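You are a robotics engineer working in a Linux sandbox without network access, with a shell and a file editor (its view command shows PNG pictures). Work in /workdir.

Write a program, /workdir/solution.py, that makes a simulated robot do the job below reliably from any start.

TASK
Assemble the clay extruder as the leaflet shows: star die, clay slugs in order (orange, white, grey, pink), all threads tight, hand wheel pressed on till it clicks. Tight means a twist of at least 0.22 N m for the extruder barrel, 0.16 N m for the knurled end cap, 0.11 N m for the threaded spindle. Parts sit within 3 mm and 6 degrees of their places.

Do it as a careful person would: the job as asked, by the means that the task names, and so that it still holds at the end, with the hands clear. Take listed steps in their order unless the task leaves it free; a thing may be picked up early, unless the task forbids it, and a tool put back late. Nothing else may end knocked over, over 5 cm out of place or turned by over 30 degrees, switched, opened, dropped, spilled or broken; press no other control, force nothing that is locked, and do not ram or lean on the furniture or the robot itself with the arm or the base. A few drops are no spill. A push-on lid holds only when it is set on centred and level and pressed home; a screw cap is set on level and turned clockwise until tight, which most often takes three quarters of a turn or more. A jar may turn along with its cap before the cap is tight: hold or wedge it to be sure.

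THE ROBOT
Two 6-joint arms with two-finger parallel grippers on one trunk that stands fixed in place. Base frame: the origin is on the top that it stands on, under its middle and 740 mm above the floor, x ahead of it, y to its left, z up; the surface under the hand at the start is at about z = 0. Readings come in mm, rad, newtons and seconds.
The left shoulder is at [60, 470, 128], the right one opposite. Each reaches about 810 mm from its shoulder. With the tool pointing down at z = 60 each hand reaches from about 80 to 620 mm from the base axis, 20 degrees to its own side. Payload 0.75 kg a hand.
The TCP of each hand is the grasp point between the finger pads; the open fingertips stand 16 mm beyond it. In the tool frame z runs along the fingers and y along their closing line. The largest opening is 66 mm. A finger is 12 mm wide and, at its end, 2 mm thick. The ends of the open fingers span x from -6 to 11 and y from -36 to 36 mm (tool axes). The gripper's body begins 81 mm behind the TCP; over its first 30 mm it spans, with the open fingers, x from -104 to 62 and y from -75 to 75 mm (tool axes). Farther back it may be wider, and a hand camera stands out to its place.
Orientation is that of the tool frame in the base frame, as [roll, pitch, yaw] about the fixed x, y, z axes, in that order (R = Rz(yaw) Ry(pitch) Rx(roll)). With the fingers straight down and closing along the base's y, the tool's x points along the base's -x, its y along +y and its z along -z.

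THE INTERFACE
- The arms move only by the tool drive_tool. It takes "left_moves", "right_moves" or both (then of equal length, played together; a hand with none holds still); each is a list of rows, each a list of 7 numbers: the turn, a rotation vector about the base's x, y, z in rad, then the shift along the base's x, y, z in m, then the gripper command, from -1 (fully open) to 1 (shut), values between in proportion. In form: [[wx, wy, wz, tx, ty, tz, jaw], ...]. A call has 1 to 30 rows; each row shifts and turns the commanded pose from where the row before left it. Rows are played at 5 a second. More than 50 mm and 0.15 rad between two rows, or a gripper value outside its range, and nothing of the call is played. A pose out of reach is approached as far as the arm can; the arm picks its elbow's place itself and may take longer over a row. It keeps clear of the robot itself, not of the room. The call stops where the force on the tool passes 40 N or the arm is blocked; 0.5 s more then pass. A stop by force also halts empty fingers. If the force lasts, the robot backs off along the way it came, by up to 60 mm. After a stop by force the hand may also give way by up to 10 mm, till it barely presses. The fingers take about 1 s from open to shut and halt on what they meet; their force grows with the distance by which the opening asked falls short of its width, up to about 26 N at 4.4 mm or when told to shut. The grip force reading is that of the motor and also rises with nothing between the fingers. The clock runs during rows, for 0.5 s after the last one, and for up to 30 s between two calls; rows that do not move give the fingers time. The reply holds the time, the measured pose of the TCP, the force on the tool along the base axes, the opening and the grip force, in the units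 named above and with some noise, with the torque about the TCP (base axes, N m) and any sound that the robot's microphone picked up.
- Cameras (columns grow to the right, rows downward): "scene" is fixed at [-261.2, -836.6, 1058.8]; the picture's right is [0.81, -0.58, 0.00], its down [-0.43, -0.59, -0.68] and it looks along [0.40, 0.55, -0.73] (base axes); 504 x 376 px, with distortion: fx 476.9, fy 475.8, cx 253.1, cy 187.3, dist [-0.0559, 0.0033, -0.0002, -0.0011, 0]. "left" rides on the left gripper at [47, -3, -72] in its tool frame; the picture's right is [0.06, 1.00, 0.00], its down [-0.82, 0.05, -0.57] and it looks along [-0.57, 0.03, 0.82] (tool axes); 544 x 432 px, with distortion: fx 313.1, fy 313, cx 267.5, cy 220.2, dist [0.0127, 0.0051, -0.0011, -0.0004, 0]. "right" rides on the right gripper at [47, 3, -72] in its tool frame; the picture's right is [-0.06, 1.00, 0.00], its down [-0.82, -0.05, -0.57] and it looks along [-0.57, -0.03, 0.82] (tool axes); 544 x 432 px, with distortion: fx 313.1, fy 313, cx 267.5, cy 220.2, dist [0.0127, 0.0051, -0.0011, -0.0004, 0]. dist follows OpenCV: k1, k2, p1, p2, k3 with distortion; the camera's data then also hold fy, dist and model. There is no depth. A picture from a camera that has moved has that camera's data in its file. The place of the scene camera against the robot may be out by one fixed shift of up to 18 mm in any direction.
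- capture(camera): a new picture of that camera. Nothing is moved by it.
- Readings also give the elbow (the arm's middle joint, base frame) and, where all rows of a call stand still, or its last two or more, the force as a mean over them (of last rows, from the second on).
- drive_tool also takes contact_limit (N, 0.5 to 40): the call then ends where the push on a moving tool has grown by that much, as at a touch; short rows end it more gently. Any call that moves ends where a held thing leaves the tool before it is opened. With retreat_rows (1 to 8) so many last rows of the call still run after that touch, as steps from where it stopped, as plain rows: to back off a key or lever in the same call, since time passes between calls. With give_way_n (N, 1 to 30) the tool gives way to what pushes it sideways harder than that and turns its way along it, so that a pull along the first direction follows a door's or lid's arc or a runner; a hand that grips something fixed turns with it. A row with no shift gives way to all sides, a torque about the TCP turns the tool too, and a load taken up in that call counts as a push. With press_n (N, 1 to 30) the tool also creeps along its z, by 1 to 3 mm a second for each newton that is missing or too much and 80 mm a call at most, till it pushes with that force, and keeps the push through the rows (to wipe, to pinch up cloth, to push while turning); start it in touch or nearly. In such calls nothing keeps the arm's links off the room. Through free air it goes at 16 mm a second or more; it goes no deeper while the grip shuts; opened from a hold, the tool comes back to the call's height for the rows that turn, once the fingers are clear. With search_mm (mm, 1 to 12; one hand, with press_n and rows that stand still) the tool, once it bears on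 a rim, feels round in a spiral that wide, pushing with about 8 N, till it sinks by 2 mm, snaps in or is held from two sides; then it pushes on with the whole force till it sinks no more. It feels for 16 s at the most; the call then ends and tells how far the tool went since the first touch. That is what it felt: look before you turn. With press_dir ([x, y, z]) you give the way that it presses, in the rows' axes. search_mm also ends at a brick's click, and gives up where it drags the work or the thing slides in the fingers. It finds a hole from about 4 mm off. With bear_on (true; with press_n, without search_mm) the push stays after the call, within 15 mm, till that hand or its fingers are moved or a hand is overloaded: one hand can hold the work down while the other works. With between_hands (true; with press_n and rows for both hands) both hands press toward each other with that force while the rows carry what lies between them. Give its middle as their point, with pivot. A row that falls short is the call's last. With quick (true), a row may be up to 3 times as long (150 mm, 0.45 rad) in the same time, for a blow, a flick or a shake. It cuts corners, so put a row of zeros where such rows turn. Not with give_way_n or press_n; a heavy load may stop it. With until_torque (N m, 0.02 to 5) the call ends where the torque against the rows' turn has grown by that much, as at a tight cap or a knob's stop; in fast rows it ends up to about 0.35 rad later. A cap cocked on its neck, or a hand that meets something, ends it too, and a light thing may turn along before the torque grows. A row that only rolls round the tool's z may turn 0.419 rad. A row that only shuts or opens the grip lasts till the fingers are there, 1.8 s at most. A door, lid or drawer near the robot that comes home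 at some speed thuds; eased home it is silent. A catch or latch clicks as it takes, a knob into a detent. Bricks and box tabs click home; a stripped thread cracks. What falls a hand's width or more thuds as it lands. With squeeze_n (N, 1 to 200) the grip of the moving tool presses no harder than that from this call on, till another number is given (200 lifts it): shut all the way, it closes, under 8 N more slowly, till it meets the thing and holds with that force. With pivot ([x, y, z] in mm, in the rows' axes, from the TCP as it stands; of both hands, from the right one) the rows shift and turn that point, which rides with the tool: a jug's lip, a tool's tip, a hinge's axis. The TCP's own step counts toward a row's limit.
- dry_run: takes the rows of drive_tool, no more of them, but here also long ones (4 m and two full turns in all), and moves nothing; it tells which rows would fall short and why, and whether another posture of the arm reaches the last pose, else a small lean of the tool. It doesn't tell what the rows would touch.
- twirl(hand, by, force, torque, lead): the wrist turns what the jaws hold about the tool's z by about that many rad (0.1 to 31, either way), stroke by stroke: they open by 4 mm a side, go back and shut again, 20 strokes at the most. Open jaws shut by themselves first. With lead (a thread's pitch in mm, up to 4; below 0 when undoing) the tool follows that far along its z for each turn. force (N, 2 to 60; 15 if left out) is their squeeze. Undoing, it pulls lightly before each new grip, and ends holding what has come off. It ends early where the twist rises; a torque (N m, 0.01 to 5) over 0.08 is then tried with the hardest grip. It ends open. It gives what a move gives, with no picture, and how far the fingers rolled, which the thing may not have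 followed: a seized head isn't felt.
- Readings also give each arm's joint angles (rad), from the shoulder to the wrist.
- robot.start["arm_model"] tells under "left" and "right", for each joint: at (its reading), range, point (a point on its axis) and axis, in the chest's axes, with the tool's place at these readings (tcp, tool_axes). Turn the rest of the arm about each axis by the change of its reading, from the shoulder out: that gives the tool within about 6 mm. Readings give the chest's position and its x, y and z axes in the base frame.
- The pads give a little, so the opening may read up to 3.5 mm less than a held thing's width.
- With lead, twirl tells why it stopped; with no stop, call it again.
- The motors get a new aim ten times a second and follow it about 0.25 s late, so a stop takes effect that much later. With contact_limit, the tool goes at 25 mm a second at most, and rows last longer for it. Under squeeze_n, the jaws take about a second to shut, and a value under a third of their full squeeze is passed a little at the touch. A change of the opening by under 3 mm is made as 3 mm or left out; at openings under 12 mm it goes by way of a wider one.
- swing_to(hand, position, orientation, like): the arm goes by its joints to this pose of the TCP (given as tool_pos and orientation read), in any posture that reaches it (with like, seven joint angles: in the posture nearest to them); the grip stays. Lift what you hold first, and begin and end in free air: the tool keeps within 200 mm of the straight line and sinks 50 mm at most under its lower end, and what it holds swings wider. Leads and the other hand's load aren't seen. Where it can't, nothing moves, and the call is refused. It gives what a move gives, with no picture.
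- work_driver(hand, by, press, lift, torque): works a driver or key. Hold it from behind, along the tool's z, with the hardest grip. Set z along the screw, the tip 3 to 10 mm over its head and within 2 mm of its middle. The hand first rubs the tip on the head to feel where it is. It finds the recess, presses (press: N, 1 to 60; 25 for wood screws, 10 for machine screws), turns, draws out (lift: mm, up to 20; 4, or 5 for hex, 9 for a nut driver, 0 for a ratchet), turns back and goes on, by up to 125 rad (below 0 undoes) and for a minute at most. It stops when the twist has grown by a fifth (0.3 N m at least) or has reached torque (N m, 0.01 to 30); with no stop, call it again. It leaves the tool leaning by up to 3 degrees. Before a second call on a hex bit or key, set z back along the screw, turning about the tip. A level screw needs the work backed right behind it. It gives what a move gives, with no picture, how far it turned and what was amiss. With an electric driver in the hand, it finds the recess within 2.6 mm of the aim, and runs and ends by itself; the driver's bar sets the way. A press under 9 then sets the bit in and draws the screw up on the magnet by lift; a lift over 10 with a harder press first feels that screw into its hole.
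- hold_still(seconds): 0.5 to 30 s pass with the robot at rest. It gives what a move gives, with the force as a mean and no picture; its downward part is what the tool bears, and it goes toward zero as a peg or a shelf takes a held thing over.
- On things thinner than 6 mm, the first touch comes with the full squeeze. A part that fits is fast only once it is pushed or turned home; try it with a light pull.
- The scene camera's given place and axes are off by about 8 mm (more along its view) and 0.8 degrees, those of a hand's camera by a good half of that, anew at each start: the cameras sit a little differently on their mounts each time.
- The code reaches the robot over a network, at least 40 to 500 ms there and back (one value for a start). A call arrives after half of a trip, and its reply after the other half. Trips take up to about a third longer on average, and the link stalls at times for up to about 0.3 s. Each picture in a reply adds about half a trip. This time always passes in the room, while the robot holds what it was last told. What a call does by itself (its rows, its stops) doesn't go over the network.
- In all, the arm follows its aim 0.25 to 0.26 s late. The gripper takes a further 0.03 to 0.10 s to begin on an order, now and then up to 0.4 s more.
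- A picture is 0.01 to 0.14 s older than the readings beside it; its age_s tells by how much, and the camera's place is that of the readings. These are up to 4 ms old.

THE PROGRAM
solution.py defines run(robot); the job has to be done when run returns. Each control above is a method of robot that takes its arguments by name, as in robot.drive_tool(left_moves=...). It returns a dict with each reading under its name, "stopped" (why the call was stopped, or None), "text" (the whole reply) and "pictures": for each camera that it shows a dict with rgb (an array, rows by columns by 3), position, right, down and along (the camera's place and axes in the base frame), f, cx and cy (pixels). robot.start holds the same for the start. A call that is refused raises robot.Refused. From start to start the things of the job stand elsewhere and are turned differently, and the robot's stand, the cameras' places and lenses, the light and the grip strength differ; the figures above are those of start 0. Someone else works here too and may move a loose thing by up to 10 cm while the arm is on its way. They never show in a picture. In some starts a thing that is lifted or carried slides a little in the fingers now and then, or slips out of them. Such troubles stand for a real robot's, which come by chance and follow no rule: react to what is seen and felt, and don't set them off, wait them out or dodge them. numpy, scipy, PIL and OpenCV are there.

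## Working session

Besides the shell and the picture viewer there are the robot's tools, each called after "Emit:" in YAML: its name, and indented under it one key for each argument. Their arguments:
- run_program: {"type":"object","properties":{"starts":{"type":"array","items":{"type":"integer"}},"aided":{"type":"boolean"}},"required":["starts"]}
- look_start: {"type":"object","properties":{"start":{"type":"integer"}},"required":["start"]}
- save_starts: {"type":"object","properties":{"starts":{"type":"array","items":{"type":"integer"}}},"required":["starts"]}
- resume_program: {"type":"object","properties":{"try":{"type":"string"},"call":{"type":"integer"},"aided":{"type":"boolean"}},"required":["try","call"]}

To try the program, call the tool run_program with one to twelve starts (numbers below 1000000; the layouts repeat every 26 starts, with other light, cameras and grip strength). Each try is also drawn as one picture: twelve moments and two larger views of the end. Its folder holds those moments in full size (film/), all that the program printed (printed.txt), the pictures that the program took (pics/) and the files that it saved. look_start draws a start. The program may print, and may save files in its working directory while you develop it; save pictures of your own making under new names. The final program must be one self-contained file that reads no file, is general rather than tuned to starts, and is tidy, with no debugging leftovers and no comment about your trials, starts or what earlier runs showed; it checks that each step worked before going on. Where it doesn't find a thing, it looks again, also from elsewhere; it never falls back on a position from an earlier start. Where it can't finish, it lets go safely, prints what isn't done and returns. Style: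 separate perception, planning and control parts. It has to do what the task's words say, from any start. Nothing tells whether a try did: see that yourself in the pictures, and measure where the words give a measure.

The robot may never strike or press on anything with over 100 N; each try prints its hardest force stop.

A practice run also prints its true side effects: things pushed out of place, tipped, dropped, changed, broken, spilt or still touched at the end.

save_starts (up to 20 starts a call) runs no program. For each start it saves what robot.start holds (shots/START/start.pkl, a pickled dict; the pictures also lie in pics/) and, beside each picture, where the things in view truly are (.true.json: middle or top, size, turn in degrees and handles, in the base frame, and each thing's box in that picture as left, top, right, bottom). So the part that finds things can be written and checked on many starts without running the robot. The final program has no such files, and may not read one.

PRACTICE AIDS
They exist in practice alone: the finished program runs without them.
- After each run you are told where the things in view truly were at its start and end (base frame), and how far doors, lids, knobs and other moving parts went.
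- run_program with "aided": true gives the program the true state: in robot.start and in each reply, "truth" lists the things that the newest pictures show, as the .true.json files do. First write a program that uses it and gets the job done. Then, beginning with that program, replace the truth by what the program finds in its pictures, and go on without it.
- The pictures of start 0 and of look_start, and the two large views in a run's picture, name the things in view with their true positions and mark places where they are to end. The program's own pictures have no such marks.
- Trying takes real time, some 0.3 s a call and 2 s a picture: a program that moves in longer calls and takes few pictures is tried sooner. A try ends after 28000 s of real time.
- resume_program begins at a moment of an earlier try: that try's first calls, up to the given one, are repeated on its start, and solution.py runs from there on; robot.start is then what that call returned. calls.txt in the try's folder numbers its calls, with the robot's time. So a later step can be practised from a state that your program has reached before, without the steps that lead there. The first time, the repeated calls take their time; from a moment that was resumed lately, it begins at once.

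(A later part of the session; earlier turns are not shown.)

```bash
cd /workdir/dev; cat src/90_assembly*; cat harness.py sm.py data.py ed.py build.py
```

```text
# ======================================================================================
# Control: the steps of the leaflet
# ======================================================================================

STROKE = 2.5  # the wrist rolls from minus this to this for each stroke on a thread
TRIES = 4


class Assembly(Handling):
    def place_stand(self):
        """Slides the stand to where the fitting arm gets upright over it, after clearing its way."""
        scene = self.scene
        for _ in range(16):
            start = scene.poses["stand"][:3, 3]
            if can_build(scene, self.fitter.kin, start):
                scene.reserved = np.array([[*start[:2], 95]])
                return
            goal, in_way = plan_slide(scene, self.fitter.kin)
            L('slide', start, goal, in_way)  #DEV
            scene.reserved = np.c_[np.linspace(start, goal, 8)[:, :2], np.full(8, 95)]
            if in_way:
                self.relay(in_way[0])
            else:
                self.push_stand(goal)
        raise Trouble("the stand could not be brought within reach")

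    def push_stand(self, goal):
        scene = self.scene
        kin, tool, way = plan_push(scene, self.kins, goal)
        arm = self.arm_of(kin)
        arm.set_jaw(0)
        self.travel(arm, shifted(tool, HOVER * UP))
        seen = self.close_look(arm, "stand", scene.poses["stand"])
        if seen is None:
            return
        tool = shifted(tool, (seen - scene.poses["stand"])[:3, 3])
        scene.move("stand", seen)
        arm.glide(shifted(tool, 22 * UP))
        arm.settle(shifted(tool, 12 * UP), within=2.0)
        arm.glide(tool)
        end, sent, start = shifted(tool, way + POCKET_PLAY * unit(way)), 0.0, arm.tool[:3, 3]
        for _ in range(int(np.linalg.norm(way) / 30) + 5):
            left = (end - arm.tool)[:3, 3] @ unit(way)
            if left < 4:
                break
            sent += min(left, 30)
            arm.glide(shifted(end, -max(0.0, left - 30) * unit(way)), pace=8.0)
            L('  push', left, rd(arm), np.degrees(arm.tool[:2, 2]))  #DEV
        gone = (arm.tool[:3, 3] - start) @ unit(way)
        arm.glide(shifted(pose(arm.tool[:3, 3], tool[:3, :3]), -(sent - gone) * unit(way)), pace=8.0)
        L('  eased', rd(arm), np.degrees(arm.tool[:2, 2]))  #DEV
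        scene.move("stand", shifted(seen, max(0.0, gone - POCKET_PLAY) * unit(way)))
        arm.glide(shifted(pose(arm.tool[:3, 3], tool[:3, :3]), 50 * UP))
        self.look_near("stand")
        self.just_found = None

    def offer(self, name, height):
        """Fetches a part and holds it at some height over the top of its base."""
        arm, base = self.fitter, PARTS[name].base
        self.fetch(name)
        spins = yaw_of(self.scene.poses["stand"]) + (30 + 60 * np.arange(6)) * DEG if name == "holder" else SPINS
        place = self.aim(arm, base, [rot_z(spin) for spin in spins])
        if not held_squarely(name, arm.held):
            raise Trouble(f"the {name} has slid in the fingers")
        self.lower(arm, place, height)

    def height_over_seat(self, name):
        return self.fitter.carried[2, 3] - self.scene.seat(name)[2, 3]

    def gauge(self, name):
        """Measures in a picture how far a part of the extruder stands above its seat."""
        scene, view = self.scene, self.fitter.look()
        T, support = fit_mounted(scene, name, view, (1.5, 1.5, 2.5, 0, 0, 0))
        L('  gauge', name, (T - scene.seat(name))[:3, 3], 'was %.1f' % scene.assembled[name], '%.2f' % support, tr(self, name))  #DEV
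        show(view, [(SHAPES[name], T)], 'gauge_' + name)  #DEV
        if support > 0.2:
            scene.mount(name, T[2, 3] - scene.seat(name)[2, 3])
        return scene.assembled[name]

    def seat_holder(self):
        """Lowers the holder's hexagon into the stand, turning it on the rim until it drops."""
        arm = self.fitter
        self.offer("holder", 2)
        arm.press(4)
        for _ in range(32):
            L('  holder', self.height_over_seat('holder'), rd(arm))  #DEV
            if self.height_over_seat("holder") < 13:
                break
            arm.turn(0.039, 0.02, rest=2, press_n=4)
        else:
            raise Trouble("the holder does not go into the stand")
        self.release(arm, 40)
        self.scene.mount("holder")
        arm.still(2)
        if self.gauge("holder") > 2.5:
            raise Trouble("the holder has stuck above its seat")
        self.scene.mount("holder")

    def peek(self, name):
        """Looks down a part's tube: how far above its seat the part lies in it, or None."""
        arm, scene = self.fitter, self.scene
        mouth = scene.top(PARTS[name].base)
        self.travel(arm, plan_peek(arm.kin, mouth, arm.kin.bearing(mouth)[0]))
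        view = arm.look()
        L('  peek', name, tr(self, name))  #DEV
        show(view, [(SHAPES[name], scene.seat(name))], 'peek_' + name)  #DEV
        return height_in_tube(scene, name, view)

    def drop_in(self, name):
        """Lets the die, a slug or the piston slide down into its tube; one that was lost may be in there already."""
        if name in self.scene.poses:
            self.offer(name, 2 - min(PARTS[name].tips + 0.5, 4.5))
            self.release(self.fitter, 25)
            del self.scene.poses[name]
        above = self.peek(name)
        if above is None or above < -10:
            raise Trouble(f"the {name} is not seen in the {PARTS[name].base}")
        if above > 8:
            L('HIGH', name, above)  #DEV
        self.scene.mount(name)

    def start_thread(self, name):
        """Sets a threaded part on the start of its thread."""
        arm, thread = self.fitter, THREADS[name]
        self.offer(name, 2)
        arm.press(4)
        L('  rests', self.height_over_seat(name), rd(arm))  #DEV
        if self.height_over_seat(name) > thread.travel + 2.2:
            raise Trouble(f"the {name} does not reach its thread")
        above = thread.travel
        if name == "spindle":  # it would tip before its thread has caught
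            above -= (STROKE - arm.joints[5]) * thread.pitch / (2 * np.pi)
            arm.turn(STROKE - arm.joints[5], 0.14)
        self.release(arm, 0)
        self.scene.mount(name, above)

    def take_thread(self, name):
        """Winds the open hand back and closes it on the extruder's axis; tells how far the part has yet to go."""
        arm, scene = self.fitter, self.scene
        arm.grip(opening_for(name))
        arm.roll(-STROKE)
        above = self.gauge(name)
        axes = turn_onto(arm.tool[:3, 2], -UP) @ arm.tool[:3, :3]
        arm.settle(pose(shifted(scene.poses[name], (FINGERTIP + PARTS[name].tips) * UP)[:3, 3], axes), within=0.8)
        arm.grip(0, squeeze_n=15)
        return above

    def tighten(self, name, friction):
        """Twists a seated part with the hardest grip until it is firm or the fingers slip; tells the twist that it took."""
        arm, twists, most = self.fitter, [], 0.0
        arm.grip(0, squeeze_n=200)
        while len(twists) < 24 and most < THREADS[name].firm:
            arm.roll(arm.joints[5] + 0.035, rest=2)
            twists.append(arm.twist - friction)
            most = max(most, np.median([0, 0, *twists][-3:]))
        L('  twists', np.array(twists), 'friction %.2f most %.2f' % (friction, most), tr(self, name))  #DEV
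        return most

    def screw_in(self, name):
        """Turns a threaded part down stroke by stroke until it is seated and tight."""
        arm, scene, thread = self.fitter, self.scene, THREADS[name]
        if name not in scene.assembled:
            self.start_thread(name)
        else:
            over = shifted(scene.poses[name], 45 * UP)
            arm.set_jaw(opening_for(name))
            self.travel(arm, pose(over[:3, 3], rot_z(arm.kin.bearing(over[:3, 3])[0] + np.pi)) @ inverse(hold_from_above(name, 0)))
            arm.glide(shifted(arm.tool, -45 * UP))
        frictions, stiff = [], False
        for _ in range(12):
            above = self.take_thread(name)
            if stiff and above > 2.5:
                raise Trouble(f"the {name} jams {above:.0f} mm above its seat")
            if stiff and self.tighten(name, np.median(frictions or 0.07)) > 1.05 * thread.tight:
                break
            start = arm.joints[5]
            stiff = arm.roll(STROKE, 0.3, until_torque=0.09)
            L('  stroke', arm.joints[5] - start, stiff, rd(arm))  #DEV
            scene.mount(name, max(0.0, above - (arm.joints[5] - start) * thread.pitch / (2 * np.pi)))
            frictions += [] if stiff else [arm.twist]
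        else:
            raise Trouble(f"the {name} does not get tight")
        scene.mount(name)
        arm.grip(opening_for(name))
        arm.glide(backed_off(arm.tool, 45))

    def press_level(self, force):
        """Presses straight down and takes out the lean that the load gives the hand."""
        arm = self.fitter
        level = pose(arm.tool[:3, 3], turn_onto(arm.tool[:3, 2], -UP) @ arm.tool[:3, :3])
        arm.play(np.linspace(0, arm.posture(level) - arm.joints, 3)[1:], 5, press_n=force, press_dir=[0, 0, -1])
        L('  press', force, self.height_over_seat('wheel'), rd(arm), arm.reply.get('heard'))  #DEV

    def snap_on_wheel(self):
        arm = self.fitter
        self.offer("wheel", 2)
        arm.press(3)
        if self.height_over_seat("wheel") > 6:
            raise Trouble("the wheel does not go over the spindle's end")
        for force in range(9, 31, 3):
            self.press_level(force)
            clicked = any(word in str(arm.reply.get("heard")) for word in ("snap", "click"))
            if clicked:
                break
        for easing in (*range(force - 5, 2, -5), 1):
            self.press_level(easing)
        if not clicked:
            raise Trouble("the wheel did not click")
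        self.release(arm, 45)
        self.scene.mount("wheel")
        arm.still(2)
        self.gauge("wheel")

    def steps(self):
        """What is to be done, in order: the words for it and the means."""
        yield "find the parts", self.get_bearings
        yield "bring the stand within reach", self.place_stand
        yield "seat the die holder", self.seat_holder
        for name in list(PARTS)[1:-1]:
            if name in THREADS:
                yield f"screw the {name} tight", partial(self.screw_in, name)
            else:
                yield f"put the {name} in", partial(self.drop_in, name)
        yield "press the hand wheel on", self.snap_on_wheel

    def recover(self):
        """Frees the hands and looks where the loose things are now."""
        self.let_go()
        if "board" in self.scene.poses:
            views = self.survey()
            keep_views(self, views, 'recover')  #DEV
            self.look_for(self.scene.loose(), views)

    def attempt(self, words, step, failures):
        """Does a step, and tries it again after trouble; tells whether it was done."""
        for number in range(TRIES):
            try:
                if number:
                    self.recover()
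                step()
                return True
            except failures as trouble:
                print(f"Trouble with '{words}': {trouble}")
                L('TROUBLE', words, trouble, traceback.format_exc() if not isinstance(trouble, Trouble) else '')  #DEV
        return False


def run(robot):
    robot = Spy(robot)  #DEV
    job, failures = Assembly(robot), (Trouble, robot.Refused)
    job = dev_job(job)  #DEV
    steps = list(job.steps())
    steps = steps[job.done:]  #DEV
    while steps and job.attempt(*steps[0], failures):
        dev_done(job, steps[0][0])  #DEV
        del steps[0]
    try:
        job.let_go()
    except failures as trouble:
        print(f"The hands could not be taken clear: {trouble}")
    dev_end(job)  #DEV
    print("Not done: " + "; ".join(words for words, _ in steps) if steps else "The extruder is assembled.")
import pickle, os, sys, time, traceback
np.set_printoptions(precision=2,suppress=True,linewidth=250)
_LOG=open('log.txt','a')
RESUME=None; STOP=None
def L(*a): print(*a,file=_LOG,flush=True)
SHORT={'cast extruder stand':'stand','six-sided die holder':'holder','orange clay slug':'orange slug','white clay slug':'white slug','grey clay slug':'grey slug','pink clay slug':'pink slug','extruder piston':'piston','extruder barrel':'barrel','knurled end cap':'cap','threaded spindle':'spindle','hand wheel':'wheel','extruder ware board':'board','spindle block':'block','clay extruder leaflet':'leaflet'}
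class Spy:
    def __init__(s,robot,n=0):
        s.r=robot; s.n=n; s.start=robot.start; s.Refused=robot.Refused; s.truth={}; s.note(robot.start); s.raw=open('raw.txt','a')
    def note(s,rep):
        t=rep.get('truth') or []
        for th in (t if isinstance(t,list) else t['things']):
            n=SHORT.get(th['name'],th['name']); old=s.truth.get(n); th['call']=s.n; s.truth[n]=th
            job=s.__dict__.get('job')
            if old and job and n in job.scene.poses and n not in job.scene.assembled and np.linalg.norm(np.array(old['centre'])-th['centre'])>4 and np.linalg.norm(job.scene.middle(n)-th['centre'])>14:
                L('  TRUTH MOVED',n,old['centre'],old['tilt'],'->',th['centre'],th['tilt'],'calls',old['call'],s.n)
    def __getattr__(s,k):
        if k.startswith('__'): raise AttributeError(k)
        f=getattr(s.r,k)
        def g(**kw):
            rep=f(**kw); s.n+=1; s.note(rep); s.last=rep
            opts={a:b for a,b in kw.items() if not a.endswith('_moves')}
            print('#',s.n,k,opts,[(a,len(b)) for a,b in kw.items() if a.endswith('_moves')],file=s.raw); print(rep.get('text'),file=s.raw,flush=True)
            if rep.get('stopped') and 'torque grew' not in rep['stopped']: L('  #%d'%s.n,k,opts,'STOPPED',rep['stopped'])
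            if rep.get('heard'): L('  #%d'%s.n,'HEARD',rep['heard'])
            return rep
        return g
def save(job,label):
    d=dict(job.__dict__); d['robot']=None; d['fitter']=job.fitter.side; d['scene']=job.scene.__dict__
    d['arms']={s:a.__dict__|{'kin':a.kin.__dict__,'robot':None,'reply':{k:v for k,v in a.reply.items() if k!='pictures'}} for s,a in job.arms.items()}
    pickle.dump((job.robot.n,d,job.robot.truth),open(label+'.ck','wb'))
    L('CHECKPOINT',label,'call',job.robot.n,'t',job.fitter.reply.get('time_s'),'cpu %.0f'%time.process_time(),time.strftime('%X'))
def restore(robot,path):
    n,d,truth=pickle.load(open('/workdir/runs/'+path+'.ck','rb')); robot.n=n; robot.truth=truth
    def mk(c,dd): o=c.__new__(c); o.__dict__.update(dd); return o
    job=mk(Assembly,d); job.robot=robot; job.scene=mk(Scene,d['scene'])
    job.arms={s:mk(Arm,a) for s,a in d['arms'].items()}; job.fitter=job.arms[d['fitter']]
    for a in job.arms.values(): a.kin=mk(Kinematics,a.kin); a.robot=robot
    return job
def dev_job(job):
    job.done=0
    if RESUME: job=restore(job.robot,RESUME)
    job.robot.job=job
    return job
class Enough(BaseException): pass
def dev_done(job,words):
    job.done+=1; save(job,'s%02d'%job.done); L('DONE',words)
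    if STOP and job.done>=STOP: job.attempt=lambda *a: False
def dev_end(job):
    L('END',{n:(t['centre'],t['tilt']) for n,t in job.robot.truth.items() if n in PARTS},'t',job.fitter.reply.get('time_s'))
def P(T): return '%s tilt %.1f yaw %.1f'%(np.round(T[:3,3],1),np.degrees(min(tilt_of(T),np.pi-tilt_of(T))),np.degrees(yaw_of(T)))
_N=[0]
def pic_of(view): return dict(rgb=view.rgb,f=view.focal[0],fy=view.focal[1],cx=view.middle[0]+.5,cy=view.middle[1]+.5,dist=view.dist)
def show(view,items,label):
    _N[0]+=1; pic=pic_of(view); pic['rgb']=cv2.imencode('.png',view.rgb)[1]
    pickle.dump((label,pic,view.kin.__dict__,view.read_joints,view.opening,[(next((n for n in SHAPES if SHAPES[n] is s),None),T) for s,T in items],dict(_TRUTH[0])),open('v%03d_%s.pkl'%(_N[0],label.replace(' ','_')),'wb'))
_TRUTH=[{}]
def keep_views(job,views,label):
    _N[0]+=1; out=[]
    for v in views:
        pic=pic_of(v); pic['rgb']=cv2.imencode('.png',v.rgb)[1]; out.append((job.arm_of(v.kin).side,pic,v.read_joints,v.opening))
    start={k:v for k,v in job.robot.start.items() if k!='pictures'}
    pickle.dump((start,out,{s:a.kin.__dict__ for s,a in job.arms.items()},job.scene.__dict__,job.robot.truth),open('w%03d_%s.pkl'%(_N[0],label),'wb'))
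def report(job,names):
    sc=job.scene; truth=job.robot.truth
    d={n:sc.middle(n)-truth[n]['centre'] for n in sc.poses if n in truth and n in TINTS and n!='leaflet'}
    sh=np.median(list(d.values()),0)*[1,1,0] if d else 0
    L('FOUND shift',sh,'; '.join('%s %s'%(n,'MISSING' if n not in sc.poses else 'q%.2f %s'%(sc.quality.get(n,0),'' if n in d and np.linalg.norm(d[n]-sh)<3.5 else '!!%s at %s'%(np.round(d[n]-sh) if n in d else '',np.round(sc.middle(n))))) for n in names))
def tr(job,n):
    _TRUTH[0]=job.robot.truth; t=job.robot.truth.get(n)
    return '' if not t else 'T%s y%d t%d %s%s'%([int(c) for c in t['centre']],t['yaw'],t['tilt'],[int(c) for c in t['foot_top_z']],'' if t['call']>=job.robot.n-1 else ' old')
def rd(arm): return 'tool %s F %s M %s op %.1f'%(P(arm.tool),arm.reply.get(arm.side+'_mean force',arm.reply[arm.side+'_force']),arm.reply[arm.side+'_moment'],arm.opening)
import sys,glob,re,ast,os
import numpy as np
for d in sorted((d for a in sys.argv[1:] for d in glob.glob('/workdir/runs/%s*'%a)),key=lambda d:(d[:17],int(d.split('start')[1]))):
    if not os.path.exists(d+'/log.txt'): continue
    t=open(d+'/log.txt').read(); ls=t.splitlines()
    done=[l for l in ls if l.startswith('DONE')]
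    ck=[l for l in ls if l.startswith('CHECKPOINT')]
    print(d[14:],'done',len(done),'t',ck[-1].split()[5] if ck else '', 'relay',t.count('\nrelay'),'setdown',t.count('\nset down'),'slide',t.count('\nslide'),'surv',len(glob.glob(d+'/w*again.pkl')),'near',len(glob.glob(d+'/w*near.pkl')),
      'tw',' '.join(re.findall(r'most (\S+)',t)),'tube',' '.join('%d/%s'%(float(a),b[1:]) for a,b in re.findall(r'in tube [a-z ]+\[.* +(\S+?) *\] (\S+)',t)),'wheel',' '.join(x.split()[-1] for x in re.findall(r'gauge wheel \[(.*?) *\]',t)))
    for l in ls:
        if l.startswith('TROUBLE') or l.startswith('HIGH') or 'TRUTH MOVED' in l or ('HEARD' in l and 'snap' not in l): print('     ',re.sub(r'\.0\b','',l.strip())[:170])
    p=open(d+'/printed.txt').read().strip().splitlines() if os.path.exists(d+'/printed.txt') else []
    if p and 'assembled' not in p[-1]: print('   =>',p[-1][:110])
import sys,os,pickle,time,glob; sys.path.insert(0,'/workdir/dev')
from lib import *
np.set_printoptions(precision=2,suppress=True,linewidth=200)
def mk(c,d): o=c.__new__(c); o.__dict__.update(d); return o
def dec(pic):
    pic=dict(pic)
    if pic['rgb'].ndim<3: pic['rgb']=cv2.imdecode(pic['rgb'],1)
    return pic
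def lv(f):
    """label, view, items, truth"""
    if not f.startswith('/'): f=glob.glob('/workdir/runs/'+f+'*.pkl')[0]
    label,pic,kd,q,o,items,truth=pickle.load(open(f,'rb'))
    return label,View(dec(pic),mk(Kinematics,kd),q,o),items,truth
def lw(f):
    """views, kins, scene, truth; a first survey gets calibrated (cached)"""
    if not f.startswith('/'): f=glob.glob('/workdir/runs/'+f+'*.pkl')[0]
    start,out,kd,sd,truth=pickle.load(open(f,'rb')); kins={s:mk(Kinematics,d) for s,d in kd.items()}
    views=[View(dec(p),kins[s],q,o) for s,p,q,o in out]; sc=Scene(); sc.__dict__.update(sd)
    if f.endswith('survey.pkl'):
        c=f[:-4]+'.cal'
        if not os.path.exists(c):
            pts=calibrate(views); pickle.dump(({s:(k.offsets,k.mount) for s,k in kins.items()},pts),open(c,'wb'))
        cal,pts=pickle.load(open(c,'rb'))
        for s,k in kins.items(): k.offsets,k.mount=cal[s]
        for v in views: v.place()
        sc.specks=pts
    return views,kins,sc,truth
def crop(v,c,half=40,size=300,draw=None,text=None):
    uv=v.project(np.array(c,float)); s=size/2/(half*v.focal[0]/np.linalg.norm(v.eye-c))
    M=np.array([[-s,0,size/2+s*uv[0]],[0,-s,size/2+s*uv[1]]])
    im=cv2.warpAffine(v.rgb[...,::-1],M,(size,size),flags=cv2.INTER_CUBIC)
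    if draw is not None:
        for p in draw: cv2.circle(im,tuple(np.round((M@[*p,1])*16).astype(int)),12,(0,0,255),-1,cv2.LINE_AA,4)
    if text: cv2.putText(im,text,(3,13),0,0.45,(0,255,255),1)
    return im
def sheet(ims,cols,out='/workdir/out/a.png'):
    while len(ims)%cols: ims.append(ims[0]*0)
    cv2.imwrite(out,np.vstack([np.hstack(ims[i:i+cols]) for i in range(0,len(ims),cols)]))
def name_of(label): return label.split('_',1)[1].replace('_',' ')
def sub(f,a,b,c=1):
    f='/workdir/dev/src/'+[x for x in __import__('os').listdir('/workdir/dev/src') if x.startswith(f)][0] if f.isdigit() else f
    s=open(f).read(); assert a in s,(f,a); open(f,'w').write(s.replace(a,b,c))
def cut(f,a,b,new):
    """replace from a up to (not including) b"""
    f='/workdir/dev/src/'+[x for x in __import__('os').listdir('/workdir/dev/src') if x.startswith(f)][0] if f.isdigit() else f
    s=open(f).read(); i=s.index(a); j=s.index(b,i+1) if b else len(s); open(f,'w').write(s[:i]+new+s[j:])
import sys,glob
# build.py              final build (no #DEV lines)
# build.py dev [RESUME=..] [STOP=n] [file.py ...]   with harness
txt=''.join(open(f).read() for f in sorted(glob.glob('/workdir/dev/src/*.py')))
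open('/workdir/dev/lib.py','w').write('def L(*a): pass\ndef P(T): return ""\n'+txt)
if not sys.argv[1:]: txt=''.join(l for l in txt.splitlines(True) if not l.rstrip().endswith('#DEV'))
else:
    txt+='\n\n'+open('/workdir/dev/harness.py').read()
    for a in sys.argv[2:]:
        if a.endswith('.py'): txt+='\n\n'+open(a).read()
        else: k,v=a.split('='); txt+='\n%s=%s\n'%(k,v if v.isdigit() else repr(v))
open('/workdir/solution.py','w').write(txt)
```

```bash
cd /workdir/dev; python3 sm.py 039; ls /workdir/runs | tail -15; nproc; free -g
```

```text
039_start1 done 4 t 500.5 relay 6 setdown 8 slide 4 surv 0 near 0 tw  tube 0/.65 wheel 
      TROUBLE bring the stand within reach stopped in row 7 (right hand): the force on the tool passed its limit at 40 N (the readings are from after the stop); the commanded p
      TROUBLE seat the die holder something holds the right hand 5 mm off its place
      #254 HEARD thud
      TROUBLE screw the barrel tight the barrel slipped out of the right hand
      TROUBLE screw the barrel tight the barrel slipped out of the right hand
      TROUBLE screw the barrel tight the barrel has slid in the fingers
      TROUBLE screw the barrel tight the barrel does not get tight
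   => Not done: screw the barrel tight; put the orange slug in; put the white slug in; put the grey slug in; put the
039_start2 done 1 t 34.7 relay 1 setdown 1 slide 5 surv 0 near 0 tw  tube  wheel 
      TRUTH MOVED barrel [385, 195, 26] 90 -> [395, 189, 26] 90 calls 40 41
      TRUTH MOVED barrel [395, 189, 26] 90 -> [406, 182, 26] 90 calls 41 42
      TROUBLE bring the stand within reach no hand gets to the stand
      TROUBLE bring the stand within reach no hand gets to the stand
      TROUBLE bring the stand within reach no hand gets to the stand
      TROUBLE bring the stand within reach no hand gets to the stand
   => Not done: bring the stand within reach; seat the die holder; put the star die in; screw the barrel tight; put 
039_start3 done 4 t 367.6 relay 5 setdown 5 slide 3 surv 0 near 0 tw  tube -1/.65 wheel 
      TRUTH MOVED stand [349, -4, 31] 0 -> [342, -25, 31] 0 calls 70 71
      TRUTH MOVED stand [342, -25, 31] 0 -> [337, -47, 31] 0 calls 71 72
      TRUTH MOVED stand [337, -47, 31] 0 -> [334, -71, 31] 0 calls 72 73
      TRUTH MOVED stand [334, -71, 31] 0 -> [330, -97, 31] 0 calls 73 74
      TRUTH MOVED stand [330, -97, 31] 0 -> [327, -123, 31] 0 calls 74 75
      TRUTH MOVED stand [327, -123, 31] 0 -> [324, -145, 31] 0 calls 75 76
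      TROUBLE bring the stand within reach stopped in row 4 (right hand): the force on the tool passed its limit at 40 N (the readings are from after the stop); the commanded p
      TRUTH MOVED star die [323, -146, 75] 0 -> [323, -146, 59] 0 calls 182 183
      TROUBLE screw the barrel tight the barrel does not get tight
      TROUBLE screw the barrel tight the right arm cannot reach [ 323. -146.  195.]
      TROUBLE screw the barrel tight the right arm cannot reach [ 319. -146.  195.]
      TROUBLE screw the barrel tight the right arm cannot reach [ 321. -149.  194.]
   => Not done: screw the barrel tight; put the orange slug in; put the white slug in; put the grey slug in; put the
039_start4 done 4 t 442.0 relay 3 setdown 4 slide 1 surv 2 near 1 tw  tube -1/.65 wheel 
      TRUTH MOVED stand [288, -89, 31] 0 -> [277, -106, 31] 0 calls 42 43
      TRUTH MOVED star die [278, -105, 77] 1 -> [277, -106, 59] 3 calls 133 134
      TROUBLE put the star die in there is no room for the hand where it has to go
      TROUBLE screw the barrel tight the barrel does not get tight
      TROUBLE screw the barrel tight the right arm cannot reach [ 273. -102.  194.]
      TROUBLE screw the barrel tight the right arm cannot reach [ 272. -100.  196.]
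      TROUBLE screw the barrel tight the right arm cannot reach [ 273. -102.  195.]
   => Not done: screw the barrel tight; put the orange slug in; put the white slug in; put the grey slug in; put the
039_start5 done 4 t 475.4 relay 5 setdown 5 slide 2 surv 0 near 1 tw  tube -2/.65 wheel 
      TRUTH MOVED barrel [440, 57, 26] 90 -> [423, 49, 26] 90 calls 41 42
      TRUTH MOVED barrel [423, 49, 26] 90 -> [417, 47, 26] 90 calls 42 43
      TRUTH MOVED stand [349, -54, 31] 0 -> [341, -78, 31] 0 calls 56 57
      TRUTH MOVED stand [341, -78, 31] 0 -> [338, -102, 31] 0 calls 57 58
      TRUTH MOVED stand [338, -102, 31] 0 -> [336, -128, 31] 0 calls 58 59
      TRUTH MOVED stand [336, -128, 31] 0 -> [336, -135, 31] 0 calls 59 60
      TRUTH MOVED star die [170, -1, 5] 0 -> [88, 21, 5] 0 calls 124 125
      TROUBLE put the star die in the fingers closed to 0 mm, which is not the width of the star die
      TRUTH MOVED star die [335, -134, 76] 0 -> [337, -135, 59] 1 calls 194 195
      TROUBLE screw the barrel tight the barrel does not get tight
      TROUBLE screw the barrel tight the right arm cannot reach [ 335. -135.  194.]
      TROUBLE screw the barrel tight the right arm cannot reach [ 335. -135.  195.]
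      TROUBLE screw the barrel tight the right arm cannot reach [ 336. -135.  195.]
   => Not done: screw the barrel tight; put the orange slug in; put the white slug in; put the grey slug in; put the
039_start6 done 13 t 1902.7 relay 7 setdown 8 slide 1 surv 6 near 1 tw 0.38 0.39 0.35 tube 0/.65 -10/.32 -5/.44 -11/.09 -2/.64 -11/.16 -1/.65 16/.22 wheel 0.06
      TRUTH MOVED stand [379, -11, 31] 0 -> [361, -31, 31] 0 calls 41 42
      TRUTH MOVED stand [361, -31, 31] 0 -> [342, -50, 31] 0 calls 42 43
      TRUTH MOVED stand [342, -50, 31] 0 -> [322, -69, 31] 0 calls 43 44
      TRUTH MOVED stand [322, -69, 31] 0 -> [303, -88, 31] 0 calls 44 45
      TRUTH MOVED stand [303, -88, 31] 0 -> [287, -102, 31] 0 calls 45 46
      TRUTH MOVED star die [288, -103, 76] 1 -> [287, -102, 59] 0 calls 136 137
      TROUBLE put the star die in there is no room for the hand where it has to go
      TRUTH MOVED orange slug [287, -101, 164] 4 -> [287, -101, 71] 0 calls 342 343
      TRUTH MOVED white slug [287, -103, 165] 2 -> [287, -103, 87] 0 calls 363 364
      TRUTH MOVED grey slug [285, -101, 161] 6 -> [287, -103, 103] 0 calls 401 402
      TROUBLE put the grey slug in the grey slug is not seen in the barrel
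      TROUBLE put the grey slug in no hand can take the grey slug where it lies
      TRUTH MOVED pink slug [287, -102, 164] 2 -> [288, -102, 119] 0 calls 578 579
      TROUBLE put the pink slug in the pink slug is not seen in the barrel
      HIGH piston 16
039_start7 done 4 t 351.1 relay 4 setdown 4 slide 2 surv 0 near 0 tw  tube -1/.65 wheel 
      TRUTH MOVED barrel [478, -36, 26] 90 -> [457, -49, 26] 90 calls 40 41
      TRUTH MOVED stand [348, -7, 31] 0 -> [334, -30, 31] 0 calls 55 56
      TRUTH MOVED stand [334, -30, 31] 0 -> [327, -55, 31] 0 calls 56 57
      TRUTH MOVED stand [327, -55, 31] 0 -> [321, -82, 31] 0 calls 57 58
      TRUTH MOVED stand [321, -82, 31] 0 -> [315, -109, 31] 0 calls 58 59
      TRUTH MOVED stand [315, -109, 31] 0 -> [308, -133, 31] 0 calls 59 60
      TRUTH MOVED stand [308, -133, 31] 0 -> [304, -141, 31] 0 calls 60 61
      TROUBLE bring the stand within reach stopped in row 7 (right hand): the force on the tool passed its limit at 40 N (the readings are from after the stop); the commanded p
      TRUTH MOVED star die [305, -143, 76] 1 -> [304, -144, 59] 1 calls 173 174
      TROUBLE screw the barrel tight the barrel does not get tight
      TROUBLE screw the barrel tight the right arm cannot reach [ 313. -141.  194.]
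      TROUBLE screw the barrel tight the right arm cannot reach [ 309. -142.  194.]
      TROUBLE screw the barrel tight the right arm cannot reach [ 311. -143.  194.]
   => Not done: screw the barrel tight; put the orange slug in; put the white slug in; put the grey slug in; put the
039_start8 done 4 t 309.3 relay 1 setdown 2 slide 2 surv 0 near 0 tw  tube 0/.65 wheel 
      TRUTH MOVED stand [297, -6, 31] 0 -> [284, -25, 31] 0 calls 56 57
      TRUTH MOVED stand [284, -25, 31] 0 -> [270, -45, 31] 0 calls 57 58
      TRUTH MOVED stand [270, -45, 31] 0 -> [255, -64, 31] 0 calls 58 59
      TRUTH MOVED stand [255, -64, 31] 0 -> [237, -83, 31] 0 calls 59 60
      TROUBLE bring the stand within reach stopped in row 4 (right hand): the force on the tool passed its limit at 42 N (the readings are from after the stop); the commanded p
      TRUTH MOVED star die [234, -86, 77] 1 -> [234, -87, 59] 3 calls 151 152
      TROUBLE screw the barrel tight the barrel does not get tight
      TROUBLE screw the barrel tight the right arm cannot reach [226. -88. 195.]
      TROUBLE screw the barrel tight the right arm cannot reach [229. -87. 194.]
      TROUBLE screw the barrel tight the right arm cannot reach [228. -87. 194.]
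   => Not done: screw the barrel tight; put the orange slug in; put the white slug in; put the grey slug in; put the
039_start9 done 4 t 531.6 relay 5 setdown 4 slide 4 surv 0 near 1 tw  tube -1/.65 wheel 
      TRUTH MOVED barrel [429, -23, 26] 90 -> [414, -32, 26] 90 calls 41 42
      TRUTH MOVED barrel [414, -32, 26] 90 -> [408, -35, 26] 90 calls 42 43
      TROUBLE bring the stand within reach the pink slug slipped out of the right hand
      TRUTH MOVED stand [300, -4, 31] 0 -> [297, -26, 31] 0 calls 115 116
      TRUTH MOVED stand [297, -26, 31] 0 -> [299, -49, 31] 0 calls 116 117
      TRUTH MOVED stand [299, -49, 31] 0 -> [306, -71, 31] 0 calls 117 118
      TRUTH MOVED stand [306, -71, 31] 0 -> [313, -98, 31] 0 calls 118 119
      TRUTH MOVED stand [313, -98, 31] 0 -> [315, -116, 31] 0 calls 119 120
      TROUBLE put the star die in something holds the right hand 5 mm off its place
      TRUTH MOVED star die [315, -116, 74] 1 -> [315, -116, 59] 0 calls 244 245
      TROUBLE screw the barrel tight the barrel does not get tight
      TROUBLE screw the barrel tight the right arm cannot reach [ 313. -120.  194.]
      TROUBLE screw the barrel tight the right arm cannot reach [ 313. -120.  194.]
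      TROUBLE screw the barrel tight the right arm cannot reach [ 315. -118.  194.]
   => Not done: screw the barrel tight; put the orange slug in; put the white slug in; put the grey slug in; put the
039_start10 done 11 t 1119.7 relay 11 setdown 8 slide 2 surv 0 near 1 tw 0.47 0.41 tube -2/.65 -9/.33 -4/.54 0/.65 -2/.65 -2/.59 wheel 
      TRUTH MOVED stand [348, -4, 31] 0 -> [335, -29, 31] 0 calls 58 59
      TRUTH MOVED stand [335, -29, 31] 0 -> [323, -53, 31] 0 calls 59 60
      TRUTH MOVED stand [323, -53, 31] 0 -> [314, -76, 31] 0 calls 60 61
      TRUTH MOVED stand [314, -76, 31] 0 -> [305, -100, 31] 0 calls 61 62
      TRUTH MOVED stand [305, -100, 31] 0 -> [297, -120, 31] 0 calls 62 63
      TROUBLE bring the stand within reach stopped in row 3 (right hand): the force on the tool passed its limit at 41 N (the readings are from after the stop); the commanded p
      TRUTH MOVED orange slug [297, 103, 17] 0 -> [233, 174, 17] 0 calls 159 160
      TRUTH MOVED star die [297, -122, 76] 1 -> [297, -122, 59] 0 calls 175 176
      TRUTH MOVED orange slug [297, -122, 164] 2 -> [299, -123, 72] 4 calls 309 310
      TRUTH MOVED white slug [296, -122, 165] 2 -> [297, -123, 87] 0 calls 329 330
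      TRUTH MOVED grey slug [297, -123, 163] 2 -> [297, -122, 103] 0 calls 363 364
      TROUBLE put the pink slug in the pink slug slipped out of the left hand
      TRUTH MOVED pink slug [297, -120, 166] 2 -> [297, -123, 119] 0 calls 443 444
      TRUTH MOVED piston [298, -122, 166] 0 -> [297, -122, 136] 0 calls 464 465
      TROUBLE screw the spindle tight no hand can take the spindle where it lies
      TROUBLE screw the spindle tight the spindle slipped out of the right hand
      TRUTH MOVED leaflet [644, 0, 133] 0 -> [645, 4, 133] 0 calls 584 611
      TROUBLE screw the spindle tight no hand can take the spindle where it lies
      TROUBLE screw the spindle tight no hand can take the spindle where it lies
   => Not done: screw the spindle tight; press the hand wheel on
039_start11 done 4 t 330.9 relay 4 setdown 3 slide 4 surv 0 near 3 tw  tube 0/.65 wheel 
      TRUTH MOVED barrel [457, -16, 26] 90 -> [445, -17, 26] 90 calls 39 40
      TRUTH MOVED stand [345, 63, 31] 0 -> [349, 43, 31] 0 calls 69 70
      TRUTH MOVED stand [349, 43, 31] 0 -> [348, 21, 31] 0 calls 70 71
      TRUTH MOVED stand [348, 21, 31] 0 -> [347, 17, 31] 0 calls 71 72
      TRUTH MOVED stand [347, 17, 31] 0 -> [343, 14, 31] 0 calls 72 73
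      TRUTH MOVED stand [343, 14, 31] 0 -> [335, 17, 31] 0 calls 73 74
      TRUTH MOVED stand [328, 8, 31] 0 -> [321, -14, 31] 0 calls 89 90
      TRUTH MOVED stand [321, -14, 31] 0 -> [316, -38, 31] 0 calls 90 91
      TRUTH MOVED stand [316, -38, 31] 0 -> [313, -62, 31] 0 calls 91 92
      TRUTH MOVED stand [313, -62, 31] 0 -> [310, -88, 31] 0 calls 92 93
      TRUTH MOVED stand [310, -88, 31] 0 -> [307, -115, 31] 0 calls 93 94
      TRUTH MOVED stand [307, -115, 31] 0 -> [303, -140, 31] 0 calls 94 95
      TRUTH MOVED star die [303, -140, 74] 6 -> [303, -140, 59] 0 calls 146 147
      TROUBLE screw the barrel tight the barrel does not get tight
      TROUBLE screw the barrel tight the right arm cannot reach [ 301. -139.  194.]
      TROUBLE screw the barrel tight the right arm cannot reach [ 302. -140.  194.]
      TROUBLE screw the barrel tight the right arm cannot reach [ 300. -137.  194.]
   => Not done: screw the barrel tight; put the orange slug in; put the white slug in; put the grey slug in; put the
039_start12 done 11 t 1119.5 relay 5 setdown 12 slide 3 surv 3 near 1 tw 0.42 0.39 tube -1/.65 -14/.23 -10/.23 -7/.46 -5/.63 -2/.62 -2/.56 wheel 
      TRUTH MOVED stand [372, 5, 31] 0 -> [360, -20, 31] 0 calls 88 89
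      TRUTH MOVED stand [360, -20, 31] 0 -> [351, -38, 31] 0 calls 89 90
      TRUTH MOVED stand [351, -38, 31] 0 -> [342, -59, 31] 0 calls 90 91
      TRUTH MOVED stand [342, -59, 31] 0 -> [334, -80, 31] 0 calls 91 92
      TRUTH MOVED stand [334, -80, 31] 0 -> [326, -97, 31] 0 calls 92 93
      TROUBLE bring the stand within reach stopped in row 6 (right hand): the force on the tool passed its limit at 40 N (the readings are from after the stop); the commanded p
      TRUTH MOVED star die [314, -111, 77] 1 -> [316, -112, 59] 0 calls 224 225
      TRUTH MOVED orange slug [316, -112, 164] 2 -> [317, -111, 71] 0 calls 329 330
      TROUBLE put the orange slug in the orange slug is not seen in the barrel
      TROUBLE put the orange slug in the right arm cannot reach [324. -98. 222.]
      TRUTH MOVED white slug [316, -111, 164] 2 -> [316, -112, 87] 0 calls 454 455
      TRUTH MOVED grey slug [316, -112, 164] 2 -> [320, -115, 104] 4 calls 474 475
      TRUTH MOVED grey slug [320, -115, 104] 4 -> [317, -112, 103] 0 calls 475 476
      TRUTH MOVED pink slug [316, -112, 164] 2 -> [315, -111, 119] 0 calls 493 494
      TRUTH MOVED piston [316, -112, 165] 1 -> [316, -111, 136] 0 calls 511 512
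      TROUBLE screw the spindle tight the block is not where it was
      TROUBLE screw the spindle tight the block is not where it was
      TROUBLE screw the spindle tight the block is not where it was
      TROUBLE screw the spindle tight the block is not where it was
   => Not done: screw the spindle tight; press the hand wheel on
037_start6
037_start8
038_start0
039_start1
039_start10
039_start11
039_start12
039_start2
039_start3
039_start4
039_start5
039_start6
039_start7
039_start8
039_start9
2
               total        used        free      shared  buff/cache   available
Mem:               3           0           3           0           0           3
Swap:              0           0           0
```

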